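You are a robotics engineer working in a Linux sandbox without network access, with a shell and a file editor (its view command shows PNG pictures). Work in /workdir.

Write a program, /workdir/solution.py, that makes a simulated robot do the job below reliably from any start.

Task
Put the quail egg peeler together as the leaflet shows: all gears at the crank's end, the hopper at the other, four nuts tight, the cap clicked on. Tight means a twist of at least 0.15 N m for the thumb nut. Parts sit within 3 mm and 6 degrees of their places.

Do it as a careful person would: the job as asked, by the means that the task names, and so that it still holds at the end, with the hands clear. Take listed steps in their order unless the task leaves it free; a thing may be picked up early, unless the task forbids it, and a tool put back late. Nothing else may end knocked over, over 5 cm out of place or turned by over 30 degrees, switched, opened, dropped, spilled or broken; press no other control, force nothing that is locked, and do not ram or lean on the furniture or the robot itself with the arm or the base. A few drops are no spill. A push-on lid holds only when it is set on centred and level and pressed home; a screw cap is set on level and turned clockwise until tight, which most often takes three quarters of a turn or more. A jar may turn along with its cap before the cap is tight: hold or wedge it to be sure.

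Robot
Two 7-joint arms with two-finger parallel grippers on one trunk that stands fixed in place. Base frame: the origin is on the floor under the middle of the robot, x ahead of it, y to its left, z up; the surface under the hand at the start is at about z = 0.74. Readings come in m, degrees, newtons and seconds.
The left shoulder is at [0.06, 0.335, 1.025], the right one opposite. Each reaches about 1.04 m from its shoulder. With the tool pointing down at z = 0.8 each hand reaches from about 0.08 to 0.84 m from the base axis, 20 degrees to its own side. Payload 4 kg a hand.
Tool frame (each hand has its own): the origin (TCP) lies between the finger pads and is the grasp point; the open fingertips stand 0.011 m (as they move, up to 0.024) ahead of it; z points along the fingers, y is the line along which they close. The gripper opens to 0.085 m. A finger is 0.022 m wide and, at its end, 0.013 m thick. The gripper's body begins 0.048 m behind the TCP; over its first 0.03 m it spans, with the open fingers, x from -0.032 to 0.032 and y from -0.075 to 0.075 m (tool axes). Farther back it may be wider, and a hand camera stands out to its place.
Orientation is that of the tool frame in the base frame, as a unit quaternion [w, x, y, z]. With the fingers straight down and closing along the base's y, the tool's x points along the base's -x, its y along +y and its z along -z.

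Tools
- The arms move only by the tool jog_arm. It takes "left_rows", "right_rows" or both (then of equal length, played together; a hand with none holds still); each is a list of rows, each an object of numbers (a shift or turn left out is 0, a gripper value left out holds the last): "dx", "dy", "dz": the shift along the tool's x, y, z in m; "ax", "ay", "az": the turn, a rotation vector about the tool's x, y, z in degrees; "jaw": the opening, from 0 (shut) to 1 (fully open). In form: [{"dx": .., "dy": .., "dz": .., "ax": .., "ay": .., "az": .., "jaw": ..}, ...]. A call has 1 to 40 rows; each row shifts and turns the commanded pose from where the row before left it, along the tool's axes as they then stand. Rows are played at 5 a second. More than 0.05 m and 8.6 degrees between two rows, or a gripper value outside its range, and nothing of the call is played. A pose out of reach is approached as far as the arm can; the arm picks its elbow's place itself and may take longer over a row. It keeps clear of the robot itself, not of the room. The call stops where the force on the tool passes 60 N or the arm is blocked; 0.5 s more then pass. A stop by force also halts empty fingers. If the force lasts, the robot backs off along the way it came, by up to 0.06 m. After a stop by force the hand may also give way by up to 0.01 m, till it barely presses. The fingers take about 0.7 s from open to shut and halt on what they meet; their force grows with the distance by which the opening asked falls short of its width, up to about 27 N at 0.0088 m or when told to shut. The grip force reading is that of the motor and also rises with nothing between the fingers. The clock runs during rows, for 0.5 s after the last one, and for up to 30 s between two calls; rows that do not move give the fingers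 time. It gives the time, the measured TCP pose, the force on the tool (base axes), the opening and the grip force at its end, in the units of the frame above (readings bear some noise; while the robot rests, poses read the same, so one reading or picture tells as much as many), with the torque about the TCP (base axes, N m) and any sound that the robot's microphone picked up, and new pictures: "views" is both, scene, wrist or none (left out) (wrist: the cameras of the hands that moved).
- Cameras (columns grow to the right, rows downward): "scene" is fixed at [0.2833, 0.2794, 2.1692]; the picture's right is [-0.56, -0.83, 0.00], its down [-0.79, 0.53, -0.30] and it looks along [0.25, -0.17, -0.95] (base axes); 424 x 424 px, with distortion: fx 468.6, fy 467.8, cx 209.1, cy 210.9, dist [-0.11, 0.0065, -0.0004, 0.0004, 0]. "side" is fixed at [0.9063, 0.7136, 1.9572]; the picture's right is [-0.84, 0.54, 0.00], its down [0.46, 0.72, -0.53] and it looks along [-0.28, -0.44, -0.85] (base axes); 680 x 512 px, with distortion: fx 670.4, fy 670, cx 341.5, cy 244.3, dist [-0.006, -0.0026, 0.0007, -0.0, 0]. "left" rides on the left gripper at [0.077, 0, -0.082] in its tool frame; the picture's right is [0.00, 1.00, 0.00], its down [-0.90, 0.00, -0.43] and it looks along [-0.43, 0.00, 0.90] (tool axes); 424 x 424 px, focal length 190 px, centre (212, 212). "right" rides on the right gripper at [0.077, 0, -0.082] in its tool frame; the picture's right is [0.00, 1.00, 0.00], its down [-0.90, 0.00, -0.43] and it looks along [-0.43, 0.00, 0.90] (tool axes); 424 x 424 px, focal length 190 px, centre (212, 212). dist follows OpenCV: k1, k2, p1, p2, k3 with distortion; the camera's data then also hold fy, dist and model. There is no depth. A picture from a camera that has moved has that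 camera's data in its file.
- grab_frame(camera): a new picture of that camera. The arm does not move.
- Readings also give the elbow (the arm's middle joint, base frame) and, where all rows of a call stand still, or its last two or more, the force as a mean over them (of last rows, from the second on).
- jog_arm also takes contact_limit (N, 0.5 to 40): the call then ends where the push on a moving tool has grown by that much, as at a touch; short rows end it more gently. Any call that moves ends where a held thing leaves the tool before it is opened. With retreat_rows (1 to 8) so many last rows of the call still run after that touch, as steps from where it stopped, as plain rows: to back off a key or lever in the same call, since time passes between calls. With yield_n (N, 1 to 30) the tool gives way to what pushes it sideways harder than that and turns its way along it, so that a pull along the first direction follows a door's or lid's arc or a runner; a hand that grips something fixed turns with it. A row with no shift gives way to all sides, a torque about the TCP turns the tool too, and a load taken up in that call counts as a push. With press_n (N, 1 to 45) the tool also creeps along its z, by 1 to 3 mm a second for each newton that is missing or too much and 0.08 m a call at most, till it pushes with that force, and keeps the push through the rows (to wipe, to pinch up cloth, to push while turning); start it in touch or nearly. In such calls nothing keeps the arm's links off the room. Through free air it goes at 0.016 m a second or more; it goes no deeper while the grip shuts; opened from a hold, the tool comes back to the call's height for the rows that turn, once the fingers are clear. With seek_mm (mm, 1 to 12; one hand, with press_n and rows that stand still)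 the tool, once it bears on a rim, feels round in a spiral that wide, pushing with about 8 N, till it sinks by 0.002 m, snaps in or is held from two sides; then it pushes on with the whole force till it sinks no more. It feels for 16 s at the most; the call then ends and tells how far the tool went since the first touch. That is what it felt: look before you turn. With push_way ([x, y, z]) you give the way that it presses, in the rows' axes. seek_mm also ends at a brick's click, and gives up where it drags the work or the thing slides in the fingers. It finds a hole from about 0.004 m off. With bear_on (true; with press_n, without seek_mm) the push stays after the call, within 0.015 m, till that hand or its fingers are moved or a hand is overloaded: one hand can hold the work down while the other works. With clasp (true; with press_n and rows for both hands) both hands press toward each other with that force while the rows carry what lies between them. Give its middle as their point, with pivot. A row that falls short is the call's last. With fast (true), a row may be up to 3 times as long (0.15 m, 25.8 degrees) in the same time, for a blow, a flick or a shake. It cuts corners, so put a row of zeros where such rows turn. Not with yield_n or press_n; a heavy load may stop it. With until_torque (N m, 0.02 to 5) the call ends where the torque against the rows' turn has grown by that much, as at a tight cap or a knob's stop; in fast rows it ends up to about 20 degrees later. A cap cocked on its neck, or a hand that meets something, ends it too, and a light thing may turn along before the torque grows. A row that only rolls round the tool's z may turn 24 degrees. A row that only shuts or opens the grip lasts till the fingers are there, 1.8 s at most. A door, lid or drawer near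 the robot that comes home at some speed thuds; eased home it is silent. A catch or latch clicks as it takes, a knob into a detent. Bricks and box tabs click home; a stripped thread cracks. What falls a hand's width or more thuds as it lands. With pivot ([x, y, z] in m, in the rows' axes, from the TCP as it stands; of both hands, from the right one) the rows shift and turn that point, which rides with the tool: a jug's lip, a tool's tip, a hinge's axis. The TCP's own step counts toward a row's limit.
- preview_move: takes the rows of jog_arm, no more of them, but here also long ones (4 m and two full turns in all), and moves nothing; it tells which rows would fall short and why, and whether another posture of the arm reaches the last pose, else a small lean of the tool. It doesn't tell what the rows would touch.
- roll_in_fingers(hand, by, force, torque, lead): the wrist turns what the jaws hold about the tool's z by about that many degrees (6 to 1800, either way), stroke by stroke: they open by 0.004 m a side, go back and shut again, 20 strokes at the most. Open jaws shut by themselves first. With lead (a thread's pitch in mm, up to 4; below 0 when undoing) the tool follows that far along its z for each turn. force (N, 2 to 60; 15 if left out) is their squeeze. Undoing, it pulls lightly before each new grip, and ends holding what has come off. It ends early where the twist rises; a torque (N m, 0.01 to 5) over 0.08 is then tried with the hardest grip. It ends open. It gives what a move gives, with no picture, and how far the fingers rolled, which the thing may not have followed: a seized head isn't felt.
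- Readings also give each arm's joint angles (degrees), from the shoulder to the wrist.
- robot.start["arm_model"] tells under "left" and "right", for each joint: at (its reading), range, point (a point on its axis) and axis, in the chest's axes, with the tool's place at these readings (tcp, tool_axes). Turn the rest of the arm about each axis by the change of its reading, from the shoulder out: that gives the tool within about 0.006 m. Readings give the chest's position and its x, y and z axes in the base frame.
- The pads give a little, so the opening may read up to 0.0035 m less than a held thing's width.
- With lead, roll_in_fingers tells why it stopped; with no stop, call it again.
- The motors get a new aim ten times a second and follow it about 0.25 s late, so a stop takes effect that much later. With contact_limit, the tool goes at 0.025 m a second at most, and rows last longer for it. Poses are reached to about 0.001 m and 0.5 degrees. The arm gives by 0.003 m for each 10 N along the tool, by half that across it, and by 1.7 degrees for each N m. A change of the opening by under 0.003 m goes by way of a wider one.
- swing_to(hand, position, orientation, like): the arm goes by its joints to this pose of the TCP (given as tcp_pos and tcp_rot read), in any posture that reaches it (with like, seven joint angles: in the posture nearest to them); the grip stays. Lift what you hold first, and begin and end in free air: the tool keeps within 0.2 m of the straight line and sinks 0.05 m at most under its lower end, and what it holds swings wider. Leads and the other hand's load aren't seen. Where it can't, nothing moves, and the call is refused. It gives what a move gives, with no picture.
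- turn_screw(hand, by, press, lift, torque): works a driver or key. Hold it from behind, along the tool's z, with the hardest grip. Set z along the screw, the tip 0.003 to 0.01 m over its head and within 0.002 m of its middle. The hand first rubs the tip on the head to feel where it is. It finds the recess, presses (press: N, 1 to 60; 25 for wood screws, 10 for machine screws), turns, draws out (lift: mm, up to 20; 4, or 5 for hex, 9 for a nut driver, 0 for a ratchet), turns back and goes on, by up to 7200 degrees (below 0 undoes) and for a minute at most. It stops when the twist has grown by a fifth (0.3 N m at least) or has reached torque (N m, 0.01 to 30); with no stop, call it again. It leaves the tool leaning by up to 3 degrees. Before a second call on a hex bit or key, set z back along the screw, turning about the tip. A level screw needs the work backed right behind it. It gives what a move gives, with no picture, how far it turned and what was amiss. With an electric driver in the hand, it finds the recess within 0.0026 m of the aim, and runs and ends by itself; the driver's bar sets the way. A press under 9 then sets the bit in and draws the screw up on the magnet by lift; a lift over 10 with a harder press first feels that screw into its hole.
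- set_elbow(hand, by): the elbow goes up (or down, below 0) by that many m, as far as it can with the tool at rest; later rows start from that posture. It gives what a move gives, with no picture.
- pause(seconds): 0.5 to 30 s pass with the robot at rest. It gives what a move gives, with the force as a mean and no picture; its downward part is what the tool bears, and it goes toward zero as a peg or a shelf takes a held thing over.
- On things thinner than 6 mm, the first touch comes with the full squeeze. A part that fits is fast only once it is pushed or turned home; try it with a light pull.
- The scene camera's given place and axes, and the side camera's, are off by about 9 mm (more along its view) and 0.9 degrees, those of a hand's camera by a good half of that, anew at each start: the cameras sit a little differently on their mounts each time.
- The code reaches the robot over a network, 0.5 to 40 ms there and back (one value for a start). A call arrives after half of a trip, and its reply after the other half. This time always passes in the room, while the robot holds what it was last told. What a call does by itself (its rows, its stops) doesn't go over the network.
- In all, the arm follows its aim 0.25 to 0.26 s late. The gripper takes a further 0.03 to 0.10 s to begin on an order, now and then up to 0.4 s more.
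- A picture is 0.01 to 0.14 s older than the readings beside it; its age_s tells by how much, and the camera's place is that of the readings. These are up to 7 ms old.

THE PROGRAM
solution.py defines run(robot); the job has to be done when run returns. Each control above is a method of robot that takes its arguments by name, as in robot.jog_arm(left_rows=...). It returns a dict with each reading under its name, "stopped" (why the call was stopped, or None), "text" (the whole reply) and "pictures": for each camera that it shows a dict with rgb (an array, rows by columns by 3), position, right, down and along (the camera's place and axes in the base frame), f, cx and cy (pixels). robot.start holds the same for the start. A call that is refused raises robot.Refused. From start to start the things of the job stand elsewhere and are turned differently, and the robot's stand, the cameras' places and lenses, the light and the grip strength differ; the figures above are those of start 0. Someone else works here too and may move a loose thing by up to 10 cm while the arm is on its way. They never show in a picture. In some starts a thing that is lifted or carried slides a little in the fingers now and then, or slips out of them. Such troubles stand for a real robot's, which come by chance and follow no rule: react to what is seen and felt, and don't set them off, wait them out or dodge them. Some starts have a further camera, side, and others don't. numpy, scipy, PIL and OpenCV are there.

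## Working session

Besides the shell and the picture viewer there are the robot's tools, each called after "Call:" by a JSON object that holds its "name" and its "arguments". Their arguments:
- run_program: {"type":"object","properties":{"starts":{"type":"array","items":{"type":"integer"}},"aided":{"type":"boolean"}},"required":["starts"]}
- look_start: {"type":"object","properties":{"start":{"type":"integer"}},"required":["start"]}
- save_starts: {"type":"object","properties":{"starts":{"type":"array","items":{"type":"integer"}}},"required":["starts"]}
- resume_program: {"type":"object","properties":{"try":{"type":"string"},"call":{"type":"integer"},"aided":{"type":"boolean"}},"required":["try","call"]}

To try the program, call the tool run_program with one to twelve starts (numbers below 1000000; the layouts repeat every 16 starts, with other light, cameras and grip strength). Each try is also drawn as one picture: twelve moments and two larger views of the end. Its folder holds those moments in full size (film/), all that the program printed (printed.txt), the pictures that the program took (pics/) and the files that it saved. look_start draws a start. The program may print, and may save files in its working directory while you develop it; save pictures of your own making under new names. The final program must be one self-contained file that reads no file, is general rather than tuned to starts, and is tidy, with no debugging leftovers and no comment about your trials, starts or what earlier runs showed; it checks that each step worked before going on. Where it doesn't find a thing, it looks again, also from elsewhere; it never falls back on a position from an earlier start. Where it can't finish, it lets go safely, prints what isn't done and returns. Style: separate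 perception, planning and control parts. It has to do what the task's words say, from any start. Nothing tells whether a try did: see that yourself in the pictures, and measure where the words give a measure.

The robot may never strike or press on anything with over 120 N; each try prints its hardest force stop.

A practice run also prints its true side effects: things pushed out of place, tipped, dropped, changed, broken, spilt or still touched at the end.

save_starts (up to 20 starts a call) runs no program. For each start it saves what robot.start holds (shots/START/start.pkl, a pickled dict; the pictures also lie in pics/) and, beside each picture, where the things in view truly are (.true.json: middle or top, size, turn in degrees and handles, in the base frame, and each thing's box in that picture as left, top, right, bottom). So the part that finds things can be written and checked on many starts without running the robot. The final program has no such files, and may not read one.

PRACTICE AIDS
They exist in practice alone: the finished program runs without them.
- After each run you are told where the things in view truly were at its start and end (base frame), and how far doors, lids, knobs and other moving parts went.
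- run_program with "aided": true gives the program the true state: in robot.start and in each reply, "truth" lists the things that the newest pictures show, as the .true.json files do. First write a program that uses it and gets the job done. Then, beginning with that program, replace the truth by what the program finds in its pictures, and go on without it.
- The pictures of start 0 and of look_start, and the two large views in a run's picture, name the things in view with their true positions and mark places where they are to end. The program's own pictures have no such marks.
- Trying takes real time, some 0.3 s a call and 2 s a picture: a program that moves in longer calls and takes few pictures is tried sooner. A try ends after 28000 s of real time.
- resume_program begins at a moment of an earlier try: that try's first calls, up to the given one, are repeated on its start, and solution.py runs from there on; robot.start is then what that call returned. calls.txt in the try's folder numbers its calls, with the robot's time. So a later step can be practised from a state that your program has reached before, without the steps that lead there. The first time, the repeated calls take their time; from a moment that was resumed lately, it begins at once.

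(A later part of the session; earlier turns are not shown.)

```bash
cd /workdir && cat src/e_reach.py src/f_planner.py src/g_control.py
```

```text
# =============================================================================
# Planning
# =============================================================================

class Reach:
    """What one arm can do, judged for a posture with its elbow up."""

    LONGEST, MOST_BEND, LEAST_BEND, MOST_ROLL = 0.731, 112.0, 15.0, 163.0

    def __init__(self, model, chest):
        points = chest(np.array(model['point']))
        self.shoulder = points[1]
        self.upper, self.fore = (np.linalg.norm(points[b] - points[a]) for a, b in ((1, 3), (3, 5)))
        self.hand = np.linalg.norm(chest(np.array(model['tcp'])) - points[5])

    def _wrist(self, pos, way):
        """The arm's stretch, the wrist's bend and the axis of that bend, for tool places and ways."""
        span = pos - way * self.hand - self.shoulder
        stretch = np.linalg.norm(span, axis=-1)
        line = unit(span)
        cos = np.clip((stretch ** 2 + self.fore ** 2 - self.upper ** 2) / (2 * stretch * self.fore), -1, 1)[..., None]
        forearm = line * cos - unit(Z - line * line[..., 2:]) * np.sqrt(1 - cos ** 2)
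        bend = np.degrees(np.arccos(np.clip((forearm * way).sum(-1), -1, 1)))
        return stretch, bend, unit(np.cross(forearm, way))

    def posture(self, pos, rot):
        """Stretch, bend and the roll of the last joint, which grows as the tool turns about its z."""
        stretch, bend, axis = self._wrist(pos, rot[..., 2])
        return stretch, bend, np.degrees(np.arctan2(-(axis * rot[..., 0]).sum(-1), -(axis * rot[..., 1]).sum(-1)))

    def pose(self, pos, way, roll):
        way = unit(way)
        across = turn(way, roll) @ -self._wrist(pos, way)[2]
        return Pose(pos, np.c_[np.cross(across, way), across, way])

    def strain(self, pos, rot):
        """A cost that rises toward the arm's limits, and is endless beyond them."""
        stretch, bend, roll = self.posture(pos, rot)
        cost = (np.maximum(stretch - 0.68, 0) / 0.025) ** 2 + (np.maximum(np.abs(roll) - 125, 0) / 20) ** 2
        cost += (np.maximum(bend - 100, 0) / 8) ** 2 + (np.maximum(35 - bend, 0) / 10) ** 2
        able = (stretch < self.LONGEST) & (bend < self.MOST_BEND) & (bend > self.LEAST_BEND)
        return np.where(able & (np.abs(roll) < self.MOST_ROLL) & (stretch > 0.29), cost, np.inf)

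    def leaned(self, pose, about=None, longest=0.722):
        """The pose, leaned about a point by as little as brings it within reach."""
        about = pose.pos if about is None else about
        for _ in range(90):
            stretch, bend, _ = self._wrist(pose.pos, pose.rot[:, 2])
            if stretch < longest and bend < self.MOST_BEND:
                break
            pose = pose.turned(turn(np.cross(pose.rot[:, 2], about - self.shoulder), 0.5), about)
        return pose

    def sweep(self, start, roll, goal):
        """Poses along a straight way on which the last joint goes from its roll to the goal's."""
        first, last = (float(self.posture(p.pos, p.rot)[2]) for p in (start, goal))
        first = roll + wrap(first - roll)
        count = math.ceil(max(start.gap(goal)[0] / 0.044, abs(last - first) / 7.5, start.gap(goal)[1] / 7.5, 1))
        return [self.leaned(self.pose(start.pos + (goal.pos - start.pos) * t,
                                      start.rot[:, 2] * (1 - t) + goal.rot[:, 2] * t, first + (last - first) * t))
                for t in np.arange(1, count) / count] + [goal]


# approach and held are the tool's poses in the part's frame before and after the fingers shut.
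Grip = namedtuple('Grip', 'approach held width cost')
Plan = namedtuple('Plan', 'cost hand grip goal')
# A part's place in the housing, and how far above it the part is lined up.
Step = namedtuple('Step', 'kind seat hover')

TILTS, ALL_ROUND = (0, -10, 10, -20, 20, -32, 32), range(0, 360, 15)
GRIP_PLAY, RELEASE_PLAY = 0.014, 0.008
CEILING = TABLE + 0.16  # above every part, loose or fitted
NUT_START, NUT_SEAT, NUT_GRIP, NUT_LEAD = 90.0, 84.0, 27.0, 1.0
STUDS = [(STUD_X * sx, STUD_Y * sy) for sx in (1, -1) for sy in (1, -1)]

# The shafts go a little toward the post, so that their gears clear the bar.
STEPS = ([Step('basket', at(0, 0, FLOOR), 0.048)]
         + [Step('plate', at(STUD_X * way, 0, FLOOR, 90), 0.048) for way in (1, -1)]
         + [Step('roller', at(1.3, 27 * way, 58), 0.03) for way in (1, -1)]
         + [Step('worm', at(1.3, 0, 66), 0.024)]
         + [Step('bar', at(STUD_X * way, 0, 76, 90), 0.03) for way in (1, -1)]
         + [Step('nut', at(x, y, NUT_START), 0.016) for x, y in STUDS]
         + [Step('hood', at(0, 0, RIM), 0.045), Step('hopper', at(RING_X, 0, 100.5), 0.024),
            Step('gear', at(POST_X, 0, POST_FOOT), 0.08), Step('crank', at(POST_X, 0, 108), 0.032),
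            Step('cap', at(POST_X, 0, 122), 0.018)])


def grips_at(point, width, depth, closings=(0, 180), cost=0.0, tilts=TILTS, skews=(0,)):
    """Grips from above on a point of a part, with the fingertips depth below it; all in mm.
    They may tilt about the line along which they close, or be skewed across it."""
    point, grips = np.array(point) * MM, []
    for closing, tilt, skew in itertools.product(closings, tilts, skews):
        rot = turn(Z, closing) @ DOWN @ turn(Y, tilt)
        ahead = (depth - 11 * abs(rot[2, 0])) / -rot[2, 2] * MM
        held = Pose(point + rot[:, 2] * (ahead - finger_tip(width * MM)), rot)
        grips.append(Grip(held.turned(turn(rot[:, 0], skew), point), held, width * MM,
                          cost + (tilt / 15) ** 2 + (skew / 3) ** 2))
    return grips


GRIPS = {
    'housing': [g for x in (-50, -25, 0, 25, 50) for way in SIGNS for g in grips_at((x, 56.5 * way, 42), 9, 14)]
    + [g for y in (-25, 0, 25) for g in grips_at((-108, y, 40), 4, 14, (90, 270), 1)],
    'basket': grips_at((0, 0, 22), 10, 14),
    'plate': [g for x in (0, -27, 27) for g in grips_at((x, 0, 53), 12, 10.5, cost=abs(x) / 50,
                                                         skews=(0, -3, 3, -6, 6, -9, 9, -12, 12))],
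    'roller': grips_at((4, 0, 0), 20, 7.5),
    'worm': grips_at((4, 0, 0), 21.5, 5, tilts=(0, -10, 10)),
    'bar': [g for x in (-28, 28, -38, 38) for g in grips_at((x, 0, 4), 18, 5, cost=abs(x) / 20, tilts=TILTS[:5])],
    'nut': grips_at((0, 0, 9), 23.2, 6, ALL_ROUND) + grips_at((0, 0, 11), 23.2, 4.5, ALL_ROUND, 2, TILTS[:5])
    + grips_at((0, 0, 12), 23.2, 2.5, ALL_ROUND, 5, TILTS[:1]),
    'hood': [g for c in ALL_ROUND for g in grips_at((RING_X, 0, 62), 46, 7.5, (c,), 3 * (turn(Z, c)[0, 0]) ** 2)],
    'hopper': grips_at((0, 0, 41.5), 58, 8, ALL_ROUND),
    'gear': grips_at((0, 0, 41), 20, 10, ALL_ROUND),
    'crank': [g for c in (0, -20, 20) for g in grips_at((0, 0, 9), 21.3, 6, (c, c + 180), abs(c) / 15)]
    + grips_at((0, 0, 12), 21.3, 2.3, ALL_ROUND, 8, TILTS[:3]) + grips_at((52, 0, 26), 17.6, 12, ALL_ROUND, 4),
    'cap': grips_at((0, 0, 9), 18, 6, ALL_ROUND) + grips_at((0, 0, 12), 18, 2.5, ALL_ROUND, 5, TILTS[:1]),
}


def variants(kind, pose):
    """The poses that are the same to a part as a given one."""
    yaws = ALL_ROUND if ROUND.get(kind) is Z else (0, 180) if kind in TWO_WAY else (0,)
    return [pose @ at(yaw=yaw) for yaw in yaws]


def clearance(shape, pose, bodies, limit=0.012):
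    """The narrowest gap between a shape and some bodies, up to a limit."""
    gap = limit
    for body in bodies:
        other, there = body.shape, body.place().inv() @ pose
        if np.linalg.norm(there(shape.middle) - other.middle) < shape.radius + other.radius + limit:
            gap = min(gap, other.distance(there(shape.cloud), limit), shape.distance(there.inv()(other.cloud), limit))
    return gap


def lowest(shape, pose):
    return pose(shape.points)[:, 2].min()


def crowding(width, tool, bodies):
    """A cost for how near the gripper comes to the table and to some bodies."""
    shape = gripper_shape(round(width / MM), camera=True)
    gap = min(clearance(shape, tool, bodies, 0.005), lowest(shape, tool) - TABLE) / MM
    return ((5 - gap) / 2.5) ** 2 if gap > 0.7 else math.inf


class Planner:
    """Chooses hands, grips, ways and spots."""

    def __init__(self, scene, reach):
        self.scene, self.reach = scene, reach

    def _strain(self, hand, pos, rot, hover):
        """The cost of tool poses that are come to from a height above them."""
        strain, camera = self.reach[hand].strain, pos + rot @ CAMERA.pos
        behind = np.maximum(camera[..., 0] - self.scene.bench[:, 0].max(), 0)
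        return ((strain(pos, rot) + strain(pos + Z * hover, rot)) / 2 + (1 + rot[..., 2, 2]) * 12
                + (behind / 0.015) ** 2)

    def _around(self, part):
        """What the fingers must clear at a goal. At the worm's they come to rest on the rollers."""
        rollers = self.scene.fitted('roller') if part.kind == 'worm' else []
        return self.scene.standing(part, *rollers)

    def transfer(self, part, goals, hover, tools, hands, grips=None):
        """The best hand and grip to take a part to one of some goals, or None.
        hands gives a cost for each hand that may be used."""
        grips, place = grips or GRIPS[part.kind], part.place()
        (pick_pos, pick_rot), (held_pos, held_rot) = (
            (np.array([p.pos for p in poses]), np.array([p.rot for p in poses]))
            for poses in ([place @ g.approach for g in grips], [g.held for g in grips]))
        costs = []
        for hand, extra in hands.items():
            first = extra + np.array([g.cost for g in grips]) + self._strain(hand, pick_pos, pick_rot, 0.008)
            rolls_there = self.reach[hand].posture(pick_pos, pick_rot)[2]
            first += np.abs(rolls_there - self.reach[hand].posture(tools[hand].pos, tools[hand].rot)[2]) / 100
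            for goal in goals:
                pos, rot = goal(held_pos), goal.rot @ held_rot
                costs.append(first + self._strain(hand, pos, rot, hover)
                             + np.abs(self.reach[hand].posture(pos, rot)[2] - rolls_there) / 200)
        costs = np.reshape(costs, (len(hands), len(goals), len(grips)))
        at_pick = functools.lru_cache(None)(
            lambda k: crowding(grips[k].width + GRIP_PLAY, place @ grips[k].approach, self.scene.standing()))
        best, budget = Plan(math.inf, None, None, None), 200
        for h, j, k in zip(*np.unravel_index(np.argsort(costs, axis=None), costs.shape)):
            if costs[h, j, k] >= best.cost or (budget <= 0 and best.hand):
                break
            cost = costs[h, j, k] + at_pick(k)
            if cost < best.cost:
                budget -= 1
                cost += crowding(grips[k].width + RELEASE_PLAY, goals[j] @ grips[k].held, self._around(part))
                if cost < best.cost:
                    best = Plan(cost, list(hands)[h], grips[k], goals[j])
        return best if best.hand else None

    def delivery(self, part, width, goals, hover, tool):
        """The best of some goals for a part as it lies in the hand, or None."""
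        hand, best = part.parent, (math.inf, None)
        posture = self.reach[hand].posture
        for goal in goals:
            there = goal @ part.pose.inv()
            cost = self._strain(hand, there.pos, there.rot, hover)
            cost += abs(posture(there.pos, there.rot)[2] - posture(tool.pos, tool.rot)[2]) / 60
            if cost < best[0]:
                cost += crowding(width + RELEASE_PLAY, there, self._around(part))
                best = min(best, (cost, goal), key=by_score)
        return best[1]

    def assignment(self, kind, goal_sets, hover, tools, hands):
        """The part and the plan for the first of some places, such that the others can be served too."""
        parts = self.scene.loose(kind)
        plans = [[self.transfer(part, goals, hover, tools, hands) for part in parts] for goals in goal_sets[:len(parts)]]
        order = min(itertools.permutations(range(len(parts)), len(plans)), key=lambda order: sum(
            plans[k][j].cost if plans[k][j] else 100 if k else 1000 for k, j in enumerate(order)))
        return parts[order[0]], plans[0][order[0]]

    def driver(self, point, hands):
        """The hand that can best point down at a place."""
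        def cost(hand):
            tool = self.reach[hand].leaned(self.reach[hand].pose(point, -Z, 0), longest=0.728)
            return hands[hand] + float(self._strain(hand, tool.pos, tool.rot, 0)) + 3 * angle(tool.rot[:, 2], -Z)

        return min(hands, key=cost)

    def viewpoint(self, hand, target, distance, roll, pitch=0):
        """A tool pose, clear of everything, that shows a target in the free part of the picture."""
        reach = self.reach[hand]
        pose = reach.pose(target + Z * 0.2, -Z, roll) @ Pose(rot=turn(Y, -pitch))
        for _ in range(6):
            ray = pose.rot @ CAMERA.rot @ unit([0, -0.3, 1])
            pose = Pose(target - ray * distance - pose.rot @ CAMERA.pos, pose.rot)
            pose = reach.leaned(pose.shifted(Z * max(CEILING - lowest(gripper_shape(85, camera=True), pose), 0)))
        return pose

    def route(self, hand, start, roll, goal, width, load=None):
        """A way to a goal, in three legs: up, across at a safe height, and down."""
        reach, bodies = self.reach[hand], self.scene.standing()
        shapes = [(gripper_shape(round(width / MM), camera=True), Pose())] + ([(load.shape, load.pose)] if load else [])
        floor = CEILING - 0.005 if np.linalg.norm((goal.pos - start.pos)[:2]) > 0.05 else TABLE + 0.02
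        for height in np.arange(0.8, 1.1, 0.012):
            first, last = (reach.leaned(p.shifted(Z * (height - p.pos[2]))) if p.pos[2] < height else p
                           for p in (start, goal))
            across = reach.sweep(first, roll, last)
            checks = [a.toward(b, share) for a, b in zip([first] + across, across) for share in (0, 0.5)] + [last]
            if (all(lowest(s, p @ offset) > floor for p in checks for s, offset in shapes)
                    and all(clearance(s, p @ offset, bodies) >= 0.012 for p in checks for s, offset in shapes)):
                break
        return [first] * (first is not start), across, [goal] * (last is not goal)

    def spots(self, part, near):
        """Free and level places where a part can be put down upright, those near a point first."""
        scene, shape = self.scene, part.shape
        bench, others = scene.bench, [b for b in scene.standing(part) if b.kind != 'board']
        outlines = [(b, outline_of((b.shape, b.pose))) for b in scene.boards]
        grid = np.mgrid[0.3:0.8:0.03, -0.45:0.55:0.03].reshape(2, -1).T
        for spot in grid[np.argsort(np.linalg.norm(grid - near[:2], axis=1))]:
            for yaw in (0,) if ROUND.get(part.kind) is Z else (90, 0):
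                pose = Pose((*spot, 0), turn(Z, yaw)) @ resting(part.kind, -Z, TABLE)
                points = pose(shape.cloud)
                gaps = [(b, beyond(outline, points)) for b, outline in outlines]
                on_board = any(b is not scene.rack and gap.max() < -0.008 for b, gap in gaps)
                if beyond(bench, points).max() < -0.008 and (on_board or all(gap.min() > 0.022 for _, gap in gaps)):
                    pose = pose.shifted(Z * BOARD * on_board)
                    if clearance(shape, pose, others, 0.035) >= 0.035:
                        yield pose

    def relay(self, part, goals, hover, tools, hands):
        """Goals at which to put a part down so that it can then be taken to one of the given ones."""
        place = part.place(tools)
        stand_in = Body(part.kind, place)
        for spot in itertools.islice(self.spots(part, (place.pos + goals[0].pos) / 2), 0, 40, 2):
            stops = [spot @ at(yaw=yaw) for yaw in (ALL_ROUND if ROUND.get(part.kind) is Z else (0, 180))]
            stops = [s for s in stops if np.linalg.norm(s(part.shape.middle) - spot(part.shape.middle)) < 0.012]
            stand_in.pose = spot
            if self.transfer(stand_in, goals, hover, tools, dict.fromkeys(self.reach, 0)) is None:
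                continue
            if isinstance(part.parent, str):
                able = self.delivery(part, GRIPS[part.kind][0].width, stops, 0.02, tools[part.parent])
            else:
                able = self.transfer(part, stops, 0.02, tools, hands)
            if able:
                return stops
        return None

    def burden(self, shifts):
        """How hard the rest of the job is to reach with the housing slid by each of some shifts."""
        def excess(points, easy, scale):
            return np.array([(np.maximum(r.posture(points, DOWN)[0] - easy, 0) / scale) ** 2 for r in self.reach.values()])

        housing = self.scene.housing.pose
        cost = sum(excess(housing(at(x, y, NUT_START + NUT_GRIP).pos) + shifts, 0.675, 0.015).min(0) for x, y in STUDS)
        for step in STEPS:
            grip = GRIPS[step.kind][0].held.pos
            picks = sum(excess(b.pose([grip]), 0.69, 0.03) for b in self.scene.loose(step.kind)[:1])
            cost += (excess(housing(step.seat(grip) + Z * step.hover) + shifts, 0.69, 0.03) + picks).min(0)
        return cost

    def housing_spot(self):
        """Where to slide the housing to bring its places within reach, or None if it may stay."""
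        housing, scene = self.scene.housing, self.scene
        shifts = np.mgrid[-0.2:0.06:0.008, -0.12:0.121:0.008, :1].reshape(3, -1).T
        costs = self.burden(shifts) + np.linalg.norm(shifts, axis=1) / 0.06 + 3
        bench, best = scene.bench, (self.burden(np.zeros((1, 3)))[0], None)
        feet = np.array([at(x, y).pos for x, y in STUDS])
        limits = [(b, min(0.012, clearance(housing.shape, housing.pose, [b]) - 0.001)) for b in scene.bodies(housing)]
        for k in np.argsort(costs):
            goal = housing.pose.shifted(shifts[k])
            if costs[k] >= best[0]:
                break
            if beyond(bench, goal(feet)).max() > -0.004:
                continue
            way = [housing.pose.toward(goal, t) for t in np.linspace(1, 0, 10)[:-1]]
            if all(clearance(housing.shape, p, [b]) >= limit for p in way for b, limit in limits):
                cost = costs[k] + ((0.04 - clearance(housing.shape, goal, scene.loose(), 0.04)) / 0.012) ** 2
                best = min(best, (cost, goal), key=by_score)
        return best[1]

    def pull(self, goal, tools, hands):
        """A plan to slide the housing, held near the line along which its middle goes."""
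        housing = self.scene.housing
        way = unit(housing.pose.rot.T @ (goal.pos - housing.pose.pos))
        grips = [g._replace(cost=g.cost + (np.cross(g.held.pos - X * 0.008, way)[2] / 0.015) ** 2)
                 for g in GRIPS['housing']]
        return self.transfer(housing, [goal], 0, tools, hands, grips)


# =============================================================================
# Control
# =============================================================================

HANDS = ('left', 'right')
OPEN = 0.085
STILL = {'dx': 0.0}
MIRROR = {'left': np.ones(7), 'right': np.array([-1, 1, -1, 1, -1, 1, -1])}
STROKE, NUT_OPEN, NUT_PINCH, NUT_TORQUE = 280, 0.033, 0.019, 0.25


def steps(start, poses, length=0.048, degrees=8.4):
    """The rows that lead through some poses."""
    rows = []
    for goal in poses:
        distance, turned = start.gap(goal)
        count, before = max(1, math.ceil(distance / length), math.ceil(turned / degrees)), start
        for k in range(1, count + 1):
            pose = start.toward(goal, k / count)
            change = before.inv() @ pose
            rows.append(dict(zip(('dx', 'dy', 'dz', 'ax', 'ay', 'az'), map(float, [*change.pos, *rotvec(change.rot)]))))
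            before = pose
        start = goal
    return rows


def jaw(width):
    return {'jaw': float(np.clip(width / OPEN, 0, 1))}


def rolls(degrees, step=24.0):
    count = max(1, math.ceil(abs(degrees) / step))
    return [{'az': float(degrees) / count}] * count


class Setback(Exception):
    """A step has gone wrong, and may be tried again."""


class Rig:
    """The robot with its latest readings."""

    def __init__(self, robot):
        self.robot, self.state, self.heard = robot, robot.start, ''
        chest = Pose(self.state['chest position'], np.transpose(self.state['chest axes']))
        self.reach = {hand: Reach(self.state['arm_model'][hand], chest) for hand in HANDS}
        self.mounts = {hand: Pose() for hand in HANDS}

    def tool(self, hand):
        return Pose(self.state[hand + '_tcp_pos'],
                    Rotation.from_quat(np.roll(self.state[hand + '_tcp_rot'], -1)).as_matrix())

    def tools(self):
        return {hand: self.tool(hand) for hand in HANDS}

    def width(self, hand):
        return max(self.state[hand + '_width'], 0.0)

    def joints(self, hand):
        """The joint angles, mirrored for the right arm where its joints turn the other way."""
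        return np.array(self.state[hand + '_joint angles']) * MIRROR[hand]

    def look(self, hand):
        picture = self.robot.grab_frame(camera=hand)['pictures'][hand]
        return View(picture, hand, self.tools(), {h: self.width(h) for h in HANDS}, self.mounts)

    def order(self, control, **arguments):
        """Calls one of the robot's controls. Returns why it stopped, if it did."""
        try:
            self.state = getattr(self.robot, control)(**arguments)
        except self.robot.Refused as refusal:
            raise Setback(f'{control} was refused: {refusal}') from refusal
        self.heard += str(self.state.get('heard', ''))
        return self.state['stopped']


class Mover:
    """Moves one hand at a time while the other one is parked."""

    def __init__(self, rig, planner):
        self.rig, self.planner, self.hand = rig, planner, HANDS[0]
        self.load, self.load_width = None, 0.0

    @property
    def tool(self):
        return self.rig.tool(self.hand)

    @property
    def reach(self):
        return self.rig.reach[self.hand]

    @property
    def width(self):
        return self.rig.width(self.hand)

    def costs(self):
        """What it costs to use each hand next."""
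        return {hand: 0.0 if hand == self.hand else 2.0 for hand in HANDS}

    def play(self, rows, **options):
        """Plays rows and makes sure that the load is still held. Returns why they stopped, if they did."""
        stop = None
        for first in range(0, len(rows), 40):
            stop = self.rig.order('jog_arm', **{self.hand + '_rows': rows[first:first + 40]}, **options)
            if self.load and 'left the tool' in (stop or ''):
                self.rig.order('jog_arm', **{self.hand + '_rows': [jaw(0)]})
            if self.load and self.width < self.load_width - 0.006:
                raise Setback(f'the {self.load.kind} has left the fingers')
            if stop:
                break
        return stop

    def move(self, *poses, length=0.048, **options):
        return self.play(steps(self.tool, poses, length) + [STILL], **options)

    def grip(self, width):
        self.play([jaw(width)])

    def settle(self, goal, distance):
        """Trims the hand's pose. Tells whether it is at the goal."""
        for _ in range(2):
            off, turned = self.tool.gap(goal)
            if (off < distance and turned < 1) or off > 0.02 or turned > 10:
                break
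            self.move(goal)
        off, turned = self.tool.gap(goal)
        return off < distance + 0.003 and turned < 2

    def unwind(self, goal):
        """Swings the arm by its joints into its usual posture, well above the table."""
        self.move(self.reach.leaned(self.tool.shifted(Z * max(CEILING + 0.13 - self.tool.pos[2], 0))))
        goal = self.reach.leaned(goal.shifted(Z * max(CEILING + 0.13 - goal.pos[2], 0)))
        like = np.array([0, 30, 0, 85, 0, 75, self.reach.posture(goal.pos, goal.rot)[2]]) * MIRROR[self.hand]
        like[0] = heading(goal.pos - self.reach.shoulder)
        self.rig.order('swing_to', hand=self.hand, position=goal.pos.tolist(), like=like.tolist(),
                       orientation=np.roll(Rotation.from_matrix(goal.rot).as_quat(), 1).tolist())

    def travel(self, goal, width=None):
        """Goes to a pose by a free way, and sets the fingers' opening on the way."""
        for attempt in range(3):
            if attempt == 2 or self.rig.joints(self.hand)[1] < 0:
                self.unwind(goal)
            up, across, down = self.planner.route(self.hand, self.tool, self.rig.joints(self.hand)[6], goal,
                                                  max(self.width, width or 0), self.load)
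            middle = steps(up[-1] if up else self.tool, across)
            middle[0].update(jaw(width) if width else {})
            legs = [steps(self.tool, up, 0.035), middle, steps(across[-1], down, 0.025)]
            stop = self.play([row for leg in legs if leg for row in leg + [STILL]] + [STILL])
            if stop:
                raise Setback(f'the arm was stopped on its way ({stop})')
            if self.settle(goal, 0.006):
                return
        raise Setback('the arm does not reach its goal')

    def park(self):
        side = 1 if self.hand == 'left' else -1
        roll = math.copysign(60, self.rig.joints(self.hand)[6])
        self.travel(self.reach.pose(np.array([0.34, 0.53 * side, CEILING + 0.13]), -Z, roll))

    def use(self, hand):
        if hand != self.hand:
            self.park()
            self.hand = hand

    def feel(self, goal, force):
        """Goes gently toward a pose. Tells whether something was felt on the way."""
        return bool(self.move(goal, length=0.004, contact_limit=force))

    def seek(self):
        """Presses the load down and feels round for the opening on whose rim it stands."""
        self.play([STILL] * 2, press_n=8, seek_mm=3, push_way=(-self.tool.rot[2]).tolist())

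    def release(self, play=RELEASE_PLAY):
        """Lets go, and backs off to where the camera sees what was held."""
        width, self.load = self.width + play, None
        self.grip(width)
        self.back_off()

    def back_off(self):
        clear = self.tool.shifted(Z * 0.03)
        back = self.reach.leaned(clear @ at(z=-40))
        self.play(steps(self.tool, [clear], 0.015) + steps(clear, [back], 0.025) + [STILL] * 2)

    def over(self, nut):
        """The pose, as upright as the arm's reach allows, from which the fingers turn a nut at a place."""
        upright = Pose(nut + Z * NUT_GRIP * MM, align(self.tool.rot[:, 2], -Z) @ self.tool.rot)
        return self.reach.leaned(upright, nut + Z * 0.009, longest=0.729)

    def stroke(self, nut, degrees):
        """Takes a nut from above, so lightly that the fingers slip when it bears, and turns it."""
        back = -math.copysign(STROKE / 2 + 10, degrees) - self.rig.joints(self.hand)[6]
        rows = steps(self.tool, [self.over(nut)]) + rolls(back) + [STILL, jaw(NUT_PINCH)]
        self.play(rows + rolls(degrees) + [STILL, jaw(NUT_OPEN)])

    def tighten(self, nut):
        """Rolls a nut in the fingers. Tells whether the twist has risen to the torque asked for."""
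        back = -60 - self.rig.joints(self.hand)[6]
        self.play(steps(self.tool, [self.over(nut)]) + rolls(back) + [STILL])
        stop = self.rig.order('roll_in_fingers', hand=self.hand, by=360, force=30, torque=NUT_TORQUE, lead=NUT_LEAD)
        return 'torque asked' in (stop or '')
```

```bash
cd /workdir && cat src/h_job.py
```

```text
# =============================================================================
# The job
# =============================================================================

# How far a body may shift (mm) and turn (degrees) in a fit: at first, and if that does not convince.
STANDING, STANDING_WIDE = (3, 3, 0.3, 0.05, 0.05, 2), (8, 8, 0.3, 0.05, 0.05, 6)
HELD, HELD_WIDE = (2, 0.3, 1, 0.2, 0.7, 0.3), (3, 0.4, 2.5, 1, 5, 3)
FITTED, FITTED_WIDE = (1, 1, 0.6, 0.5, 0.5, 0.5), (4, 4, 4, 4, 4, 4)
LEANING, LEANING_WIDE = (2, 2, 2, 4, 4, 4), (4, 4, 4, 10, 10, 10)
# The moves that lead to the poses from which a fit begins anew.
SLIDES = ([at(x, 0, z) for x, z in ((7, 0), (-7, 0), (0, 8), (0, 15))]
          + [Pose(rot=turn(Y, t * way)) for t in (12, 26, 45) for way in SIGNS])
NUDGES = [at(x, y) for x, y in ((12, 0), (-12, 0), (0, 12), (0, -12))]
TILTINGS = [Pose(rot=turn(turn(Z, 360 * k / count) @ X, tilt)) for tilt, count in ((25, 6), (50, 10)) for k in range(count)]
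# The kinds of parts, the plainest to see first.
KINDS = ('basket', 'roller', 'hood', 'plate', 'worm', 'bar', 'hopper', 'gear', 'crank', 'nut', 'cap')
SMALL = ('nut', 'cap')
CONVINCING = 0.55


class Observer:
    """Takes the hand cameras around and keeps the scene up to date."""

    def __init__(self, scene, planner, mover):
        self.scene, self.planner, self.mover = scene, planner, mover

    def look(self):
        return self.mover.rig.look(self.mover.hand)

    def inspect(self, hand, target, distance, stances=((-90, 0), (90, 0))):
        """Views of a target, from some rolls and pitches of a hand."""
        self.mover.use(hand)
        roll, views = self.mover.rig.joints(hand)[6], []
        for stance in stances if abs(stances[0][0] - roll) <= abs(stances[-1][0] - roll) else stances[::-1]:
            self.mover.travel(self.planner.viewpoint(hand, np.array(target), distance, *stance),
                              None if self.mover.load else OPEN)
            views.append(self.look())
        return views

    def overview(self, distance, side):
        """Views of all that lies within the arms' reach."""
        spots = (('left', 0.4, side), ('left', 0.1, side), ('right', 0.0, -side), ('right', -0.28, -side))
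        return [view for hand, y, way in spots
                for view in self.inspect(hand, (0.6, y, TABLE), distance, ((90 * way, 0),))]

    def calibrate(self, hand):
        """Finds how a hand's camera sits on its mount, from views all round the housing."""
        housing, mounts = self.scene.housing, self.mover.rig.mounts
        views = self.inspect(hand, housing.pose.pos + Z * 0.04, 0.25, ((-125, 22), (-45, -15), (45, -15), (125, 22)))
        mounts[hand] = Pose()
        fit(views, [housing], [(5, 5, 1, 0.3, 0.3, 2)], reaches=(10, 7, 5, 3, 2, 2), mount_slack=(5, 5, 5, 0.6, 0.6, 0.6))
        if min(support([view], housing)[0] for view in views) < 0.62:
            mounts[hand] = Pose()
            raise Setback('the pictures of the housing do not agree')
        return views

    def survey(self, attempt):
        """Finds the housing, the boards and the parts."""
        scene = self.scene
        scene.housing, scene.boards, scene.parts = None, [], []
        wide = self.overview(0.37 + 0.03 * attempt, (-1) ** attempt)
        found = search(wide, 'housing', lambda spots: np.abs(spots[:, 0] - 0.6) < 0.35, ())
        if not found or found[0][0] < 0.4:
            raise Setback('the housing is not seen')
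        scene.housing, close, around = found[0][1], [], []
        boards = sorted(find_boards(wide), key=lambda b: b.pose.pos[1])
        if len(boards) < 2:
            raise Setback('the boards with the parts are not seen')
        for hand, board in zip(HANDS[::-1], boards):
            around += self.calibrate(hand)
            close += self.inspect(hand, board.pose.pos - X * 0.03, 0.29)
        scene.boards, views = boards, wide + close
        scene.mark_bench()
        bench = scene.bench
        for kind in KINDS:
            count = sum(step.kind == kind for step in STEPS)
            scanned = views + around[1:3] if kind in SMALL else wide
            for rating, part in search(scanned, kind, lambda spots: beyond(bench, spots) < 0.05, scene.bodies(), count=count,
                                       witnesses=[v for v in views if v not in scanned])[:count]:
                if rating > 0.45:
                    scene.parts.append(part)
        for board in boards:
            fit(views, [board], [(5, 5, 0.01, 0.01, 0.01, 2)], scene.bodies())
        for part in scene.parts:
            self.refine(views, part)
        shafts = scene.loose('roller') + scene.loose('worm')
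        scene.rack = min(boards, key=lambda b: sum(b.pose.gap(s.pose)[0] for s in shafts))
        scene.mark_bench()

    def refine(self, views, body):
        """Fits a loose body; a small one may lean on a board's edge. Returns its likeness."""
        others, slack = self.scene.bodies(body), STANDING if is_level(body) else LEANING
        if body.kind in SMALL and abs(self.scene.off_boards(body.pose.pos)) < 0.02:
            refit(views, body, others, slack, LEANING_WIDE, NUDGES + TILTINGS)
        else:
            refit(views, body, others, slack, STANDING_WIDE if is_level(body) else LEANING_WIDE, NUDGES)
        level(views, body, self.scene)
        return likeness(views, body, others)

    def find(self, kind, near=None):
        """Looks for a part that is not where it was thought to be: round a point, then all over."""
        scene, bench = self.scene, self.scene.bench
        middles = [b.pose.pos for b in [scene.housing] + scene.boards]
        spots = [(spot + X * x, 0.24) for spot in middles for x in (-0.1, 0.07)] + [(spot, 0.33) for spot in middles]
        if near is not None:
            spots = [(near, 0.25)] + sorted(spots, key=lambda s: (s[1], np.linalg.norm(s[0] - near)))
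        for spot, distance in spots:
            target = np.array([*spot[:2], TABLE])
            hand = self.planner.driver(target + Z * 0.15, self.mover.costs())
            views = self.inspect(hand, target, distance)
            found = search(views, kind, lambda spots: beyond(bench, spots) < 0.15, scene.bodies())
            for rating, part in found[:2]:
                if rating > 0.4 and self.refine(views, part) > 0.62:
                    scene.parts.append(part)
                    return part
        raise Setback(f'no {kind} is seen')

    def watch_housing(self, views):
        """Fits the housing to views of one hand. If they leave doubt, the hand goes to look for it
        from farther off. Tells whether the hand could stay where it was."""
        housing, others = self.scene.housing, self.scene.bodies(self.scene.housing)
        before = housing.pose
        fit(views, [housing], [STANDING], others)
        share, count = support(views, housing, others)
        if share > 0.62 and count > 30:
            return True
        housing.pose = before
        for distance in (0.29, 0.36):
            views = self.inspect(self.mover.hand, before.pos + Z * 0.04, distance)
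            if refit(views, housing, others, STANDING) > 0.6 or chase(views, housing, others) > CONVINCING:
                return False
            housing.pose = before
        raise Setback('the housing is not seen')

    def watch_load(self, views):
        """Fits the held part to views that were taken since it last moved in the fingers."""
        part = self.mover.load
        return refit(views, part, self.scene.bodies(part), HELD, HELD_WIDE, SLIDES)

    def sits(self, part, seat, distance=0.0028, degrees=5):
        """Whether a fitted part is seen in its seat; in doubt it is looked at from two more sides."""
        views, others = [self.look()], self.scene.bodies(part)
        for again in (False, True):
            if again:
                views = self.inspect(self.mover.hand, part.place()(part.shape.middle), 0.18)
            self.watch_housing(views)
            rating = refit(views, part, others, FITTED, FITTED_WIDE, margin=0.12)
            if rating > CONVINCING and alike(part.kind, part.pose, seat, distance, degrees):
                return True
        return False

    def nut_height(self, nut):
        """How high a nut stands on its stud, in mm."""
        views = [self.look()]
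        self.watch_housing(views)
        nut.pose = Pose((*min((at(x, y).pos[:2] for x, y in STUDS), key=lambda p: np.linalg.norm(p - nut.pose.pos[:2])),
                         nut.pose.pos[2]))
        slack = (0.3, 0.3, 3, 0.01, 0.01, 0.01)
        if refit(views, nut, self.scene.bodies(nut), slack, slack, [at(z=-3), at(z=3)]) < 0.4:
            raise Setback('the nut is not seen on its stud')
        return nut.pose.pos[2] / MM


class Job:
    """The leaflet's steps, each tried till it is seen to have worked."""

    def __init__(self, robot):
        self.rig, self.scene = Rig(robot), Scene()
        self.planner = Planner(self.scene, self.rig.reach)
        self.mover = Mover(self.rig, self.planner)
        self.observer = Observer(self.scene, self.planner, self.mover)
        self.done, self.lost = {}, None

    def tasks(self):
        """Each task's name, its method and that method's arguments."""
        tasks = [('finding the parts', self.begin, ()), ('bringing the housing within reach', self.slide_housing, ())]
        nuts = [k for k, step in enumerate(STEPS) if step.kind == 'nut']
        for k, step in enumerate(STEPS):
            tasks.append((f'fitting the {step.kind}', self.install, (k,)))
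            if k in nuts[::2]:
                tasks.append(('running a nut down', self.run_down, (k,)))
            if k in nuts[1::2]:
                tasks += [('tightening a nut', self.tighten, (j,)) for j in (k, k - 1, k)]
        return tasks + [('checking the peeler', self.review, ())]

    def run(self):
        tasks = self.tasks()
        for index, (name, method, arguments) in enumerate(tasks):
            if not self.persist(name, method, arguments):
                print('Not done:', ', '.join(dict.fromkeys(task[0] for task in tasks[index:])))
                break
        else:
            print('The peeler is put together.')
        self.finish()

    def persist(self, name, method, arguments):
        for attempt in range(8):
            try:
                method(attempt, *arguments)
                return True
            except Setback as setback:
                print(f'While {name}: {setback}.')
                self.recover()
        return False

    def recover(self):
        """Brings the scene and the hand into a state from which a task can begin anew."""
        mover, part = self.mover, self.mover.load
        if part and mover.width < mover.load_width - 0.006:
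            mover.load = None
            self.forget(part, mover.tool.pos)

    def forget(self, part, near):
        self.scene.parts.remove(part)
        self.lost = part.kind, near

    def finish(self):
        """Puts down what is still held and takes the hands away."""
        for action in (self.put_down, self.mover.park):
            try:
                action()
            except Setback as setback:
                print(f'While clearing the hands: {setback}.')

    def begin(self, attempt):
        self.mover.hand = 'right'
        self.mover.use('left')
        self.observer.survey(attempt)

    def grasp(self, body, plan):
        """Looks at a body from just above its grip and, if the plan still holds, brings the fingers round it."""
        mover, grip, before = self.mover, plan.grip, body.pose @ plan.grip.approach
        mover.use(plan.hand)
        mover.travel(mover.reach.leaned(before @ at(z=-65), before.pos), grip.width + GRIP_PLAY)
        views = [self.observer.look()]
        if body is self.scene.housing:
            if not self.observer.watch_housing(views):
                return False
        elif self.observer.refine(views, body) < CONVINCING:
            self.forget(body, body.pose.pos)
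            raise Setback(f'the {body.kind} is not where it was')
        goal = body.pose @ grip.approach
        shift, turned = goal.gap(before)
        if shift > 0.008 or turned > 5:
            return False
        near = goal @ at(z=-25)
        mover.move(near, length=0.02)
        mover.settle(near, 0.0015)
        if mover.feel(goal, 5) and mover.tool.gap(goal)[0] > 0.003:
            mover.back_off()
            raise Setback(f'the fingers met something before they were round the {body.kind}')
        return True

    def slide_housing(self, attempt):
        mover, housing = self.mover, self.scene.housing
        for _ in range(4):
            goal = self.planner.housing_spot()
            plan = goal and self.planner.pull(goal, self.rig.tools(), mover.costs())
            if not plan:
                return
            if self.grasp(housing, plan):
                break
        else:
            raise Setback('the housing is not where it was')
        mover.grip(0)
        hold, end = mover.tool.inv() @ housing.pose, mover.tool.shifted((goal.pos - housing.pose.pos) * [1, 1, 0])
        mover.move(end, length=0.008)
        mover.move(end.shifted((end.pos - mover.tool.pos) * [0.6, 0.6, 0]), length=0.008)  # the arm gives under the drag
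        slid = mover.tool @ hold
        housing.pose = Pose((*slid.pos[:2], housing.pose.pos[2]), turn(Z, heading(slid.rot[:, 0])))
        mover.release(GRIP_PLAY)
        self.observer.watch_housing(self.observer.inspect(mover.hand, housing.pose.pos + Z * 0.04, 0.25))

    def pick(self, part, plan):
        mover, grip = self.mover, plan.grip
        if not self.grasp(part, plan):
            return False
        skew = part.pose @ grip.approach @ (part.pose @ grip.held).inv()
        mover.grip(0)
        if abs(mover.width - grip.width) > 0.004:
            mover.grip(grip.width + GRIP_PLAY)
            mover.back_off()
            raise Setback(f'the fingers did not close on the {part.kind} as planned')
        part.pose = skew @ part.pose
        part.attach(mover.hand, self.rig.tools())
        middle = grip.held.inv()(part.shape.middle)
        part.pose = part.pose.shifted(Y * (middle - part.pose(part.shape.middle))[1])
        mover.load, mover.load_width = part, grip.width
        mover.move(mover.tool.shifted(Z * 0.03), length=0.008)
        return True

    def put_down(self, goals=None):
        """Sets the held part down, at one of some goals or else on a free spot."""
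        mover, part = self.mover, self.mover.load
        if not part:
            return
        spots = itertools.islice(self.planner.spots(part, mover.tool.pos), 30)
        for options in [goals] if goals else (variants(part.kind, spot) for spot in spots):
            goal = self.planner.delivery(part, mover.width, options, 0.02, mover.tool)
            if goal:
                break
        else:
            raise Setback(f'there is no place to put the {part.kind} down')
        mover.travel((goal @ part.pose.inv()).shifted(Z * 0.02))
        mover.feel(mover.tool.shifted(-Z * 0.024), 5)
        part.parent, part.pose = None, goal
        mover.release()

    def seat(self, step):
        """A step's place in the housing; the hopper's goes with the hood."""
        if step.kind == 'hopper':
            return self.scene.fitted('hood')[0].pose @ at(z=-RIM) @ step.seat
        return step.seat

    def goals(self, step):
        return variants(step.kind, self.scene.housing.pose @ self.seat(step))

    def fetch(self, k):
        """Takes up a part for a step, by way of a spot on the table if no grip suits both ends."""
        step, mover = STEPS[k], self.mover
        if self.lost:
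            self.observer.find(*self.lost)
            self.lost = None
        if not self.scene.loose(step.kind):
            self.observer.find(step.kind)
        for _ in range(5):
            goal_sets = [self.goals(s) for s in STEPS[k:] if s.kind == step.kind]
            part, plan = self.planner.assignment(step.kind, goal_sets, step.hover, self.rig.tools(), mover.costs())
            if plan:
                if self.pick(part, plan):
                    return
                continue
            stops = self.planner.relay(part, goal_sets[0], step.hover, self.rig.tools(), mover.costs())
            if not stops:
                break
            if self.pick(part, self.planner.transfer(part, stops, 0.02, self.rig.tools(), mover.costs())):
                self.put_down(stops)
        self.forget(part, part.pose.pos)
        raise Setback(f'there is no way to take the {step.kind} to its place')

    def aim(self, step):
        """The tool's pose that puts the held part in its seat."""
        mover = self.mover
        goal = self.planner.delivery(mover.load, mover.width, self.goals(step), step.hover, mover.tool)
        if goal is None:
            self.put_down()
            raise Setback(f'the {step.kind} cannot be fitted as it lies in the fingers')
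        return goal @ mover.load.pose.inv()

    def line_up(self, step, heights):
        """Holds the part at some heights over its seat and looks each time. Returns the aim."""
        mover, observer, views = self.mover, self.observer, []
        for height in heights:
            goal = mover.reach.leaned(self.aim(step).shifted(Z * height), longest=0.731)
            if views:
                mover.move(goal, length=0.02)
                mover.settle(goal, 0.002)
            else:
                mover.travel(goal)
            views.append(observer.look())
            if observer.watch_load(views[-1:]) < 0.5:
                self.put_down()
                raise Setback(f'the {step.kind} is not made out in the fingers')
            if not observer.watch_housing(views):
                return self.aim(step)
        for hood in self.scene.fitted('hood') if step.kind == 'hopper' else ():
            refit(views, hood, self.scene.bodies(hood), (1.5, 1, 0.1, 0.05, 0.05, 0.5))
        return self.aim(step)

    def insert(self, step, attempt):
        """Lowers the held part into its seat, and tries again a little aside if it does not go in."""
        mover, part = self.mover, self.mover.load
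        high = CEILING - lowest(part.shape, self.scene.housing.pose @ step.seat)
        for count, (ahead, aside) in enumerate(((0, 0), (0, 0), (1.2, 0), (-1.2, 0), (0, 1.2), (0, -1.2))):
            goal = self.line_up(step, (step.hover,) if count else (high, step.hover))
            goal = goal.shifted(turn(Z, heading(goal.rot[:, 0]))[:, :2] @ (ahead, aside) * MM)
            above = goal.shifted(Z * step.hover)
            if mover.tool.gap(above)[0] > 0.01:
                mover.travel(above)
            mover.settle(above, 0.0008)
            mover.feel(goal.shifted(-Z * 0.003), 5)
            enough = goal.pos[2] + (0.008 if step.kind == 'worm' else 0.0025)
            if mover.tool.pos[2] > enough:
                mover.seek()
            if mover.tool.pos[2] < enough:
                return
            mover.move(above, length=0.01)
        self.put_down()
        raise Setback(f'the {step.kind} does not go into its place')

    def click(self):
        """Presses the held cap home. Tells whether it was heard to take."""
        mover, self.rig.heard, depth = self.mover, '', 0.0
        while depth < 0.009 and not self.rig.heard:
            mover.move(mover.tool.shifted(-Z * 0.003), length=0.001)
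            depth += 0.003
        mover.move(mover.tool.shifted(Z * (depth - 0.002)), length=0.002)
        return bool(self.rig.heard)

    def install(self, attempt, k):
        step, mover, housing = STEPS[k], self.mover, self.scene.housing
        if not mover.load:
            self.fetch(k)
        part = mover.load
        self.insert(step, attempt)
        clicked = step.kind != 'cap' or self.click()
        held = housing.pose.inv() @ part.place(self.rig.tools())
        seat = min(variants(step.kind, self.seat(step)), key=lambda v: v.gap(held)[1])
        part.parent, part.pose = housing, Pose((*held.pos[:2], seat.pos[2]), seat.rot)
        mover.release(0.005 if step.kind == 'worm' else RELEASE_PLAY)
        if not (self.observer.sits(part, seat, *((0.004, 14) if step.kind == 'bar' else ())) and clicked):
            part.parent, part.pose = None, part.place()
            raise Setback(f'the {step.kind} does not sit in its place')
        self.done[k] = part

    def come_to_nut(self, nut):
        """Brings open fingers round a nut on its stud, the tool along the stud."""
        mover = self.mover
        centre = nut.place().pos + Z * NUT_GRIP * MM
        mover.use(self.planner.driver(centre, mover.costs()))
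        if np.linalg.norm(mover.tool.pos - centre) > 0.005:
            above = mover.reach.pose(centre + Z * 0.035, -Z, np.clip(self.rig.joints(mover.hand)[6], -120, 120))
            mover.travel(mover.reach.leaned(above, longest=0.729), NUT_OPEN)
            self.observer.nut_height(nut)
            goal = mover.over(nut.place().pos)
            if mover.tool.gap(goal.shifted(Z * 0.035))[0] > 0.02:
                raise Setback('the housing is not where it was')
            mover.feel(goal, 6)

    def spin(self, nut, height):
        """Turns a nut down to a height in mm. Returns the height that is then seen."""
        while nut.pose.pos[2] / MM > height + 0.1:
            degrees = min((nut.pose.pos[2] / MM - height) / NUT_LEAD * 360, STROKE)
            self.mover.stroke(nut.place().pos, degrees)
            nut.pose = nut.pose.shifted(-Z * MM * NUT_LEAD * degrees / 360)
        return self.observer.nut_height(nut)

    def run_down(self, attempt, k):
        """Leaves the first nut of a bar just clear of it, since one tight nut alone would tip the bar."""
        self.come_to_nut(self.done[k])
        if self.spin(self.done[k], NUT_SEAT + 1.5) > NUT_SEAT + 2.6:
            raise Setback('the nut has not gone down')

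    def tighten(self, attempt, k):
        nut = self.done[k]
        self.come_to_nut(nut)
        if nut.pose.pos[2] / MM > NUT_SEAT + 0.9 and self.spin(nut, NUT_SEAT) > NUT_SEAT + 1.5:
            raise Setback('the nut has not gone down')
        if not any(self.mover.tighten(nut.place().pos) for _ in range(3)):
            raise Setback('the nut does not come tight')
        if abs(self.observer.nut_height(nut) - NUT_SEAT) > 1.8:
            raise Setback('the nut has come tight at the wrong height')

    def review(self, attempt):
        """Looks at the finished peeler from three sides."""
        mover, housing = self.mover, self.scene.housing
        views = self.observer.inspect(mover.hand, housing.pose.pos + Z * 0.08, 0.22, ((-110, 10), (0, -10), (110, 10)))
        self.observer.watch_housing(views)
        for k, part in self.done.items():
            if STEPS[k].kind in ('bar', 'nut', 'hood', 'hopper', 'gear', 'crank', 'cap'):
                rating = refit(views, part, self.scene.bodies(part), FITTED, FITTED_WIDE)
                seat = STEPS[k].seat.shifted(Z * MM * (NUT_SEAT - NUT_START) * (part.kind == 'nut'))
                if rating < 0.4 or not alike(part.kind, part.pose, seat, 0.003, 6):
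                    print(f'The {part.kind} is not seen in its place.')


def run(robot):
    Job(robot).run()
```

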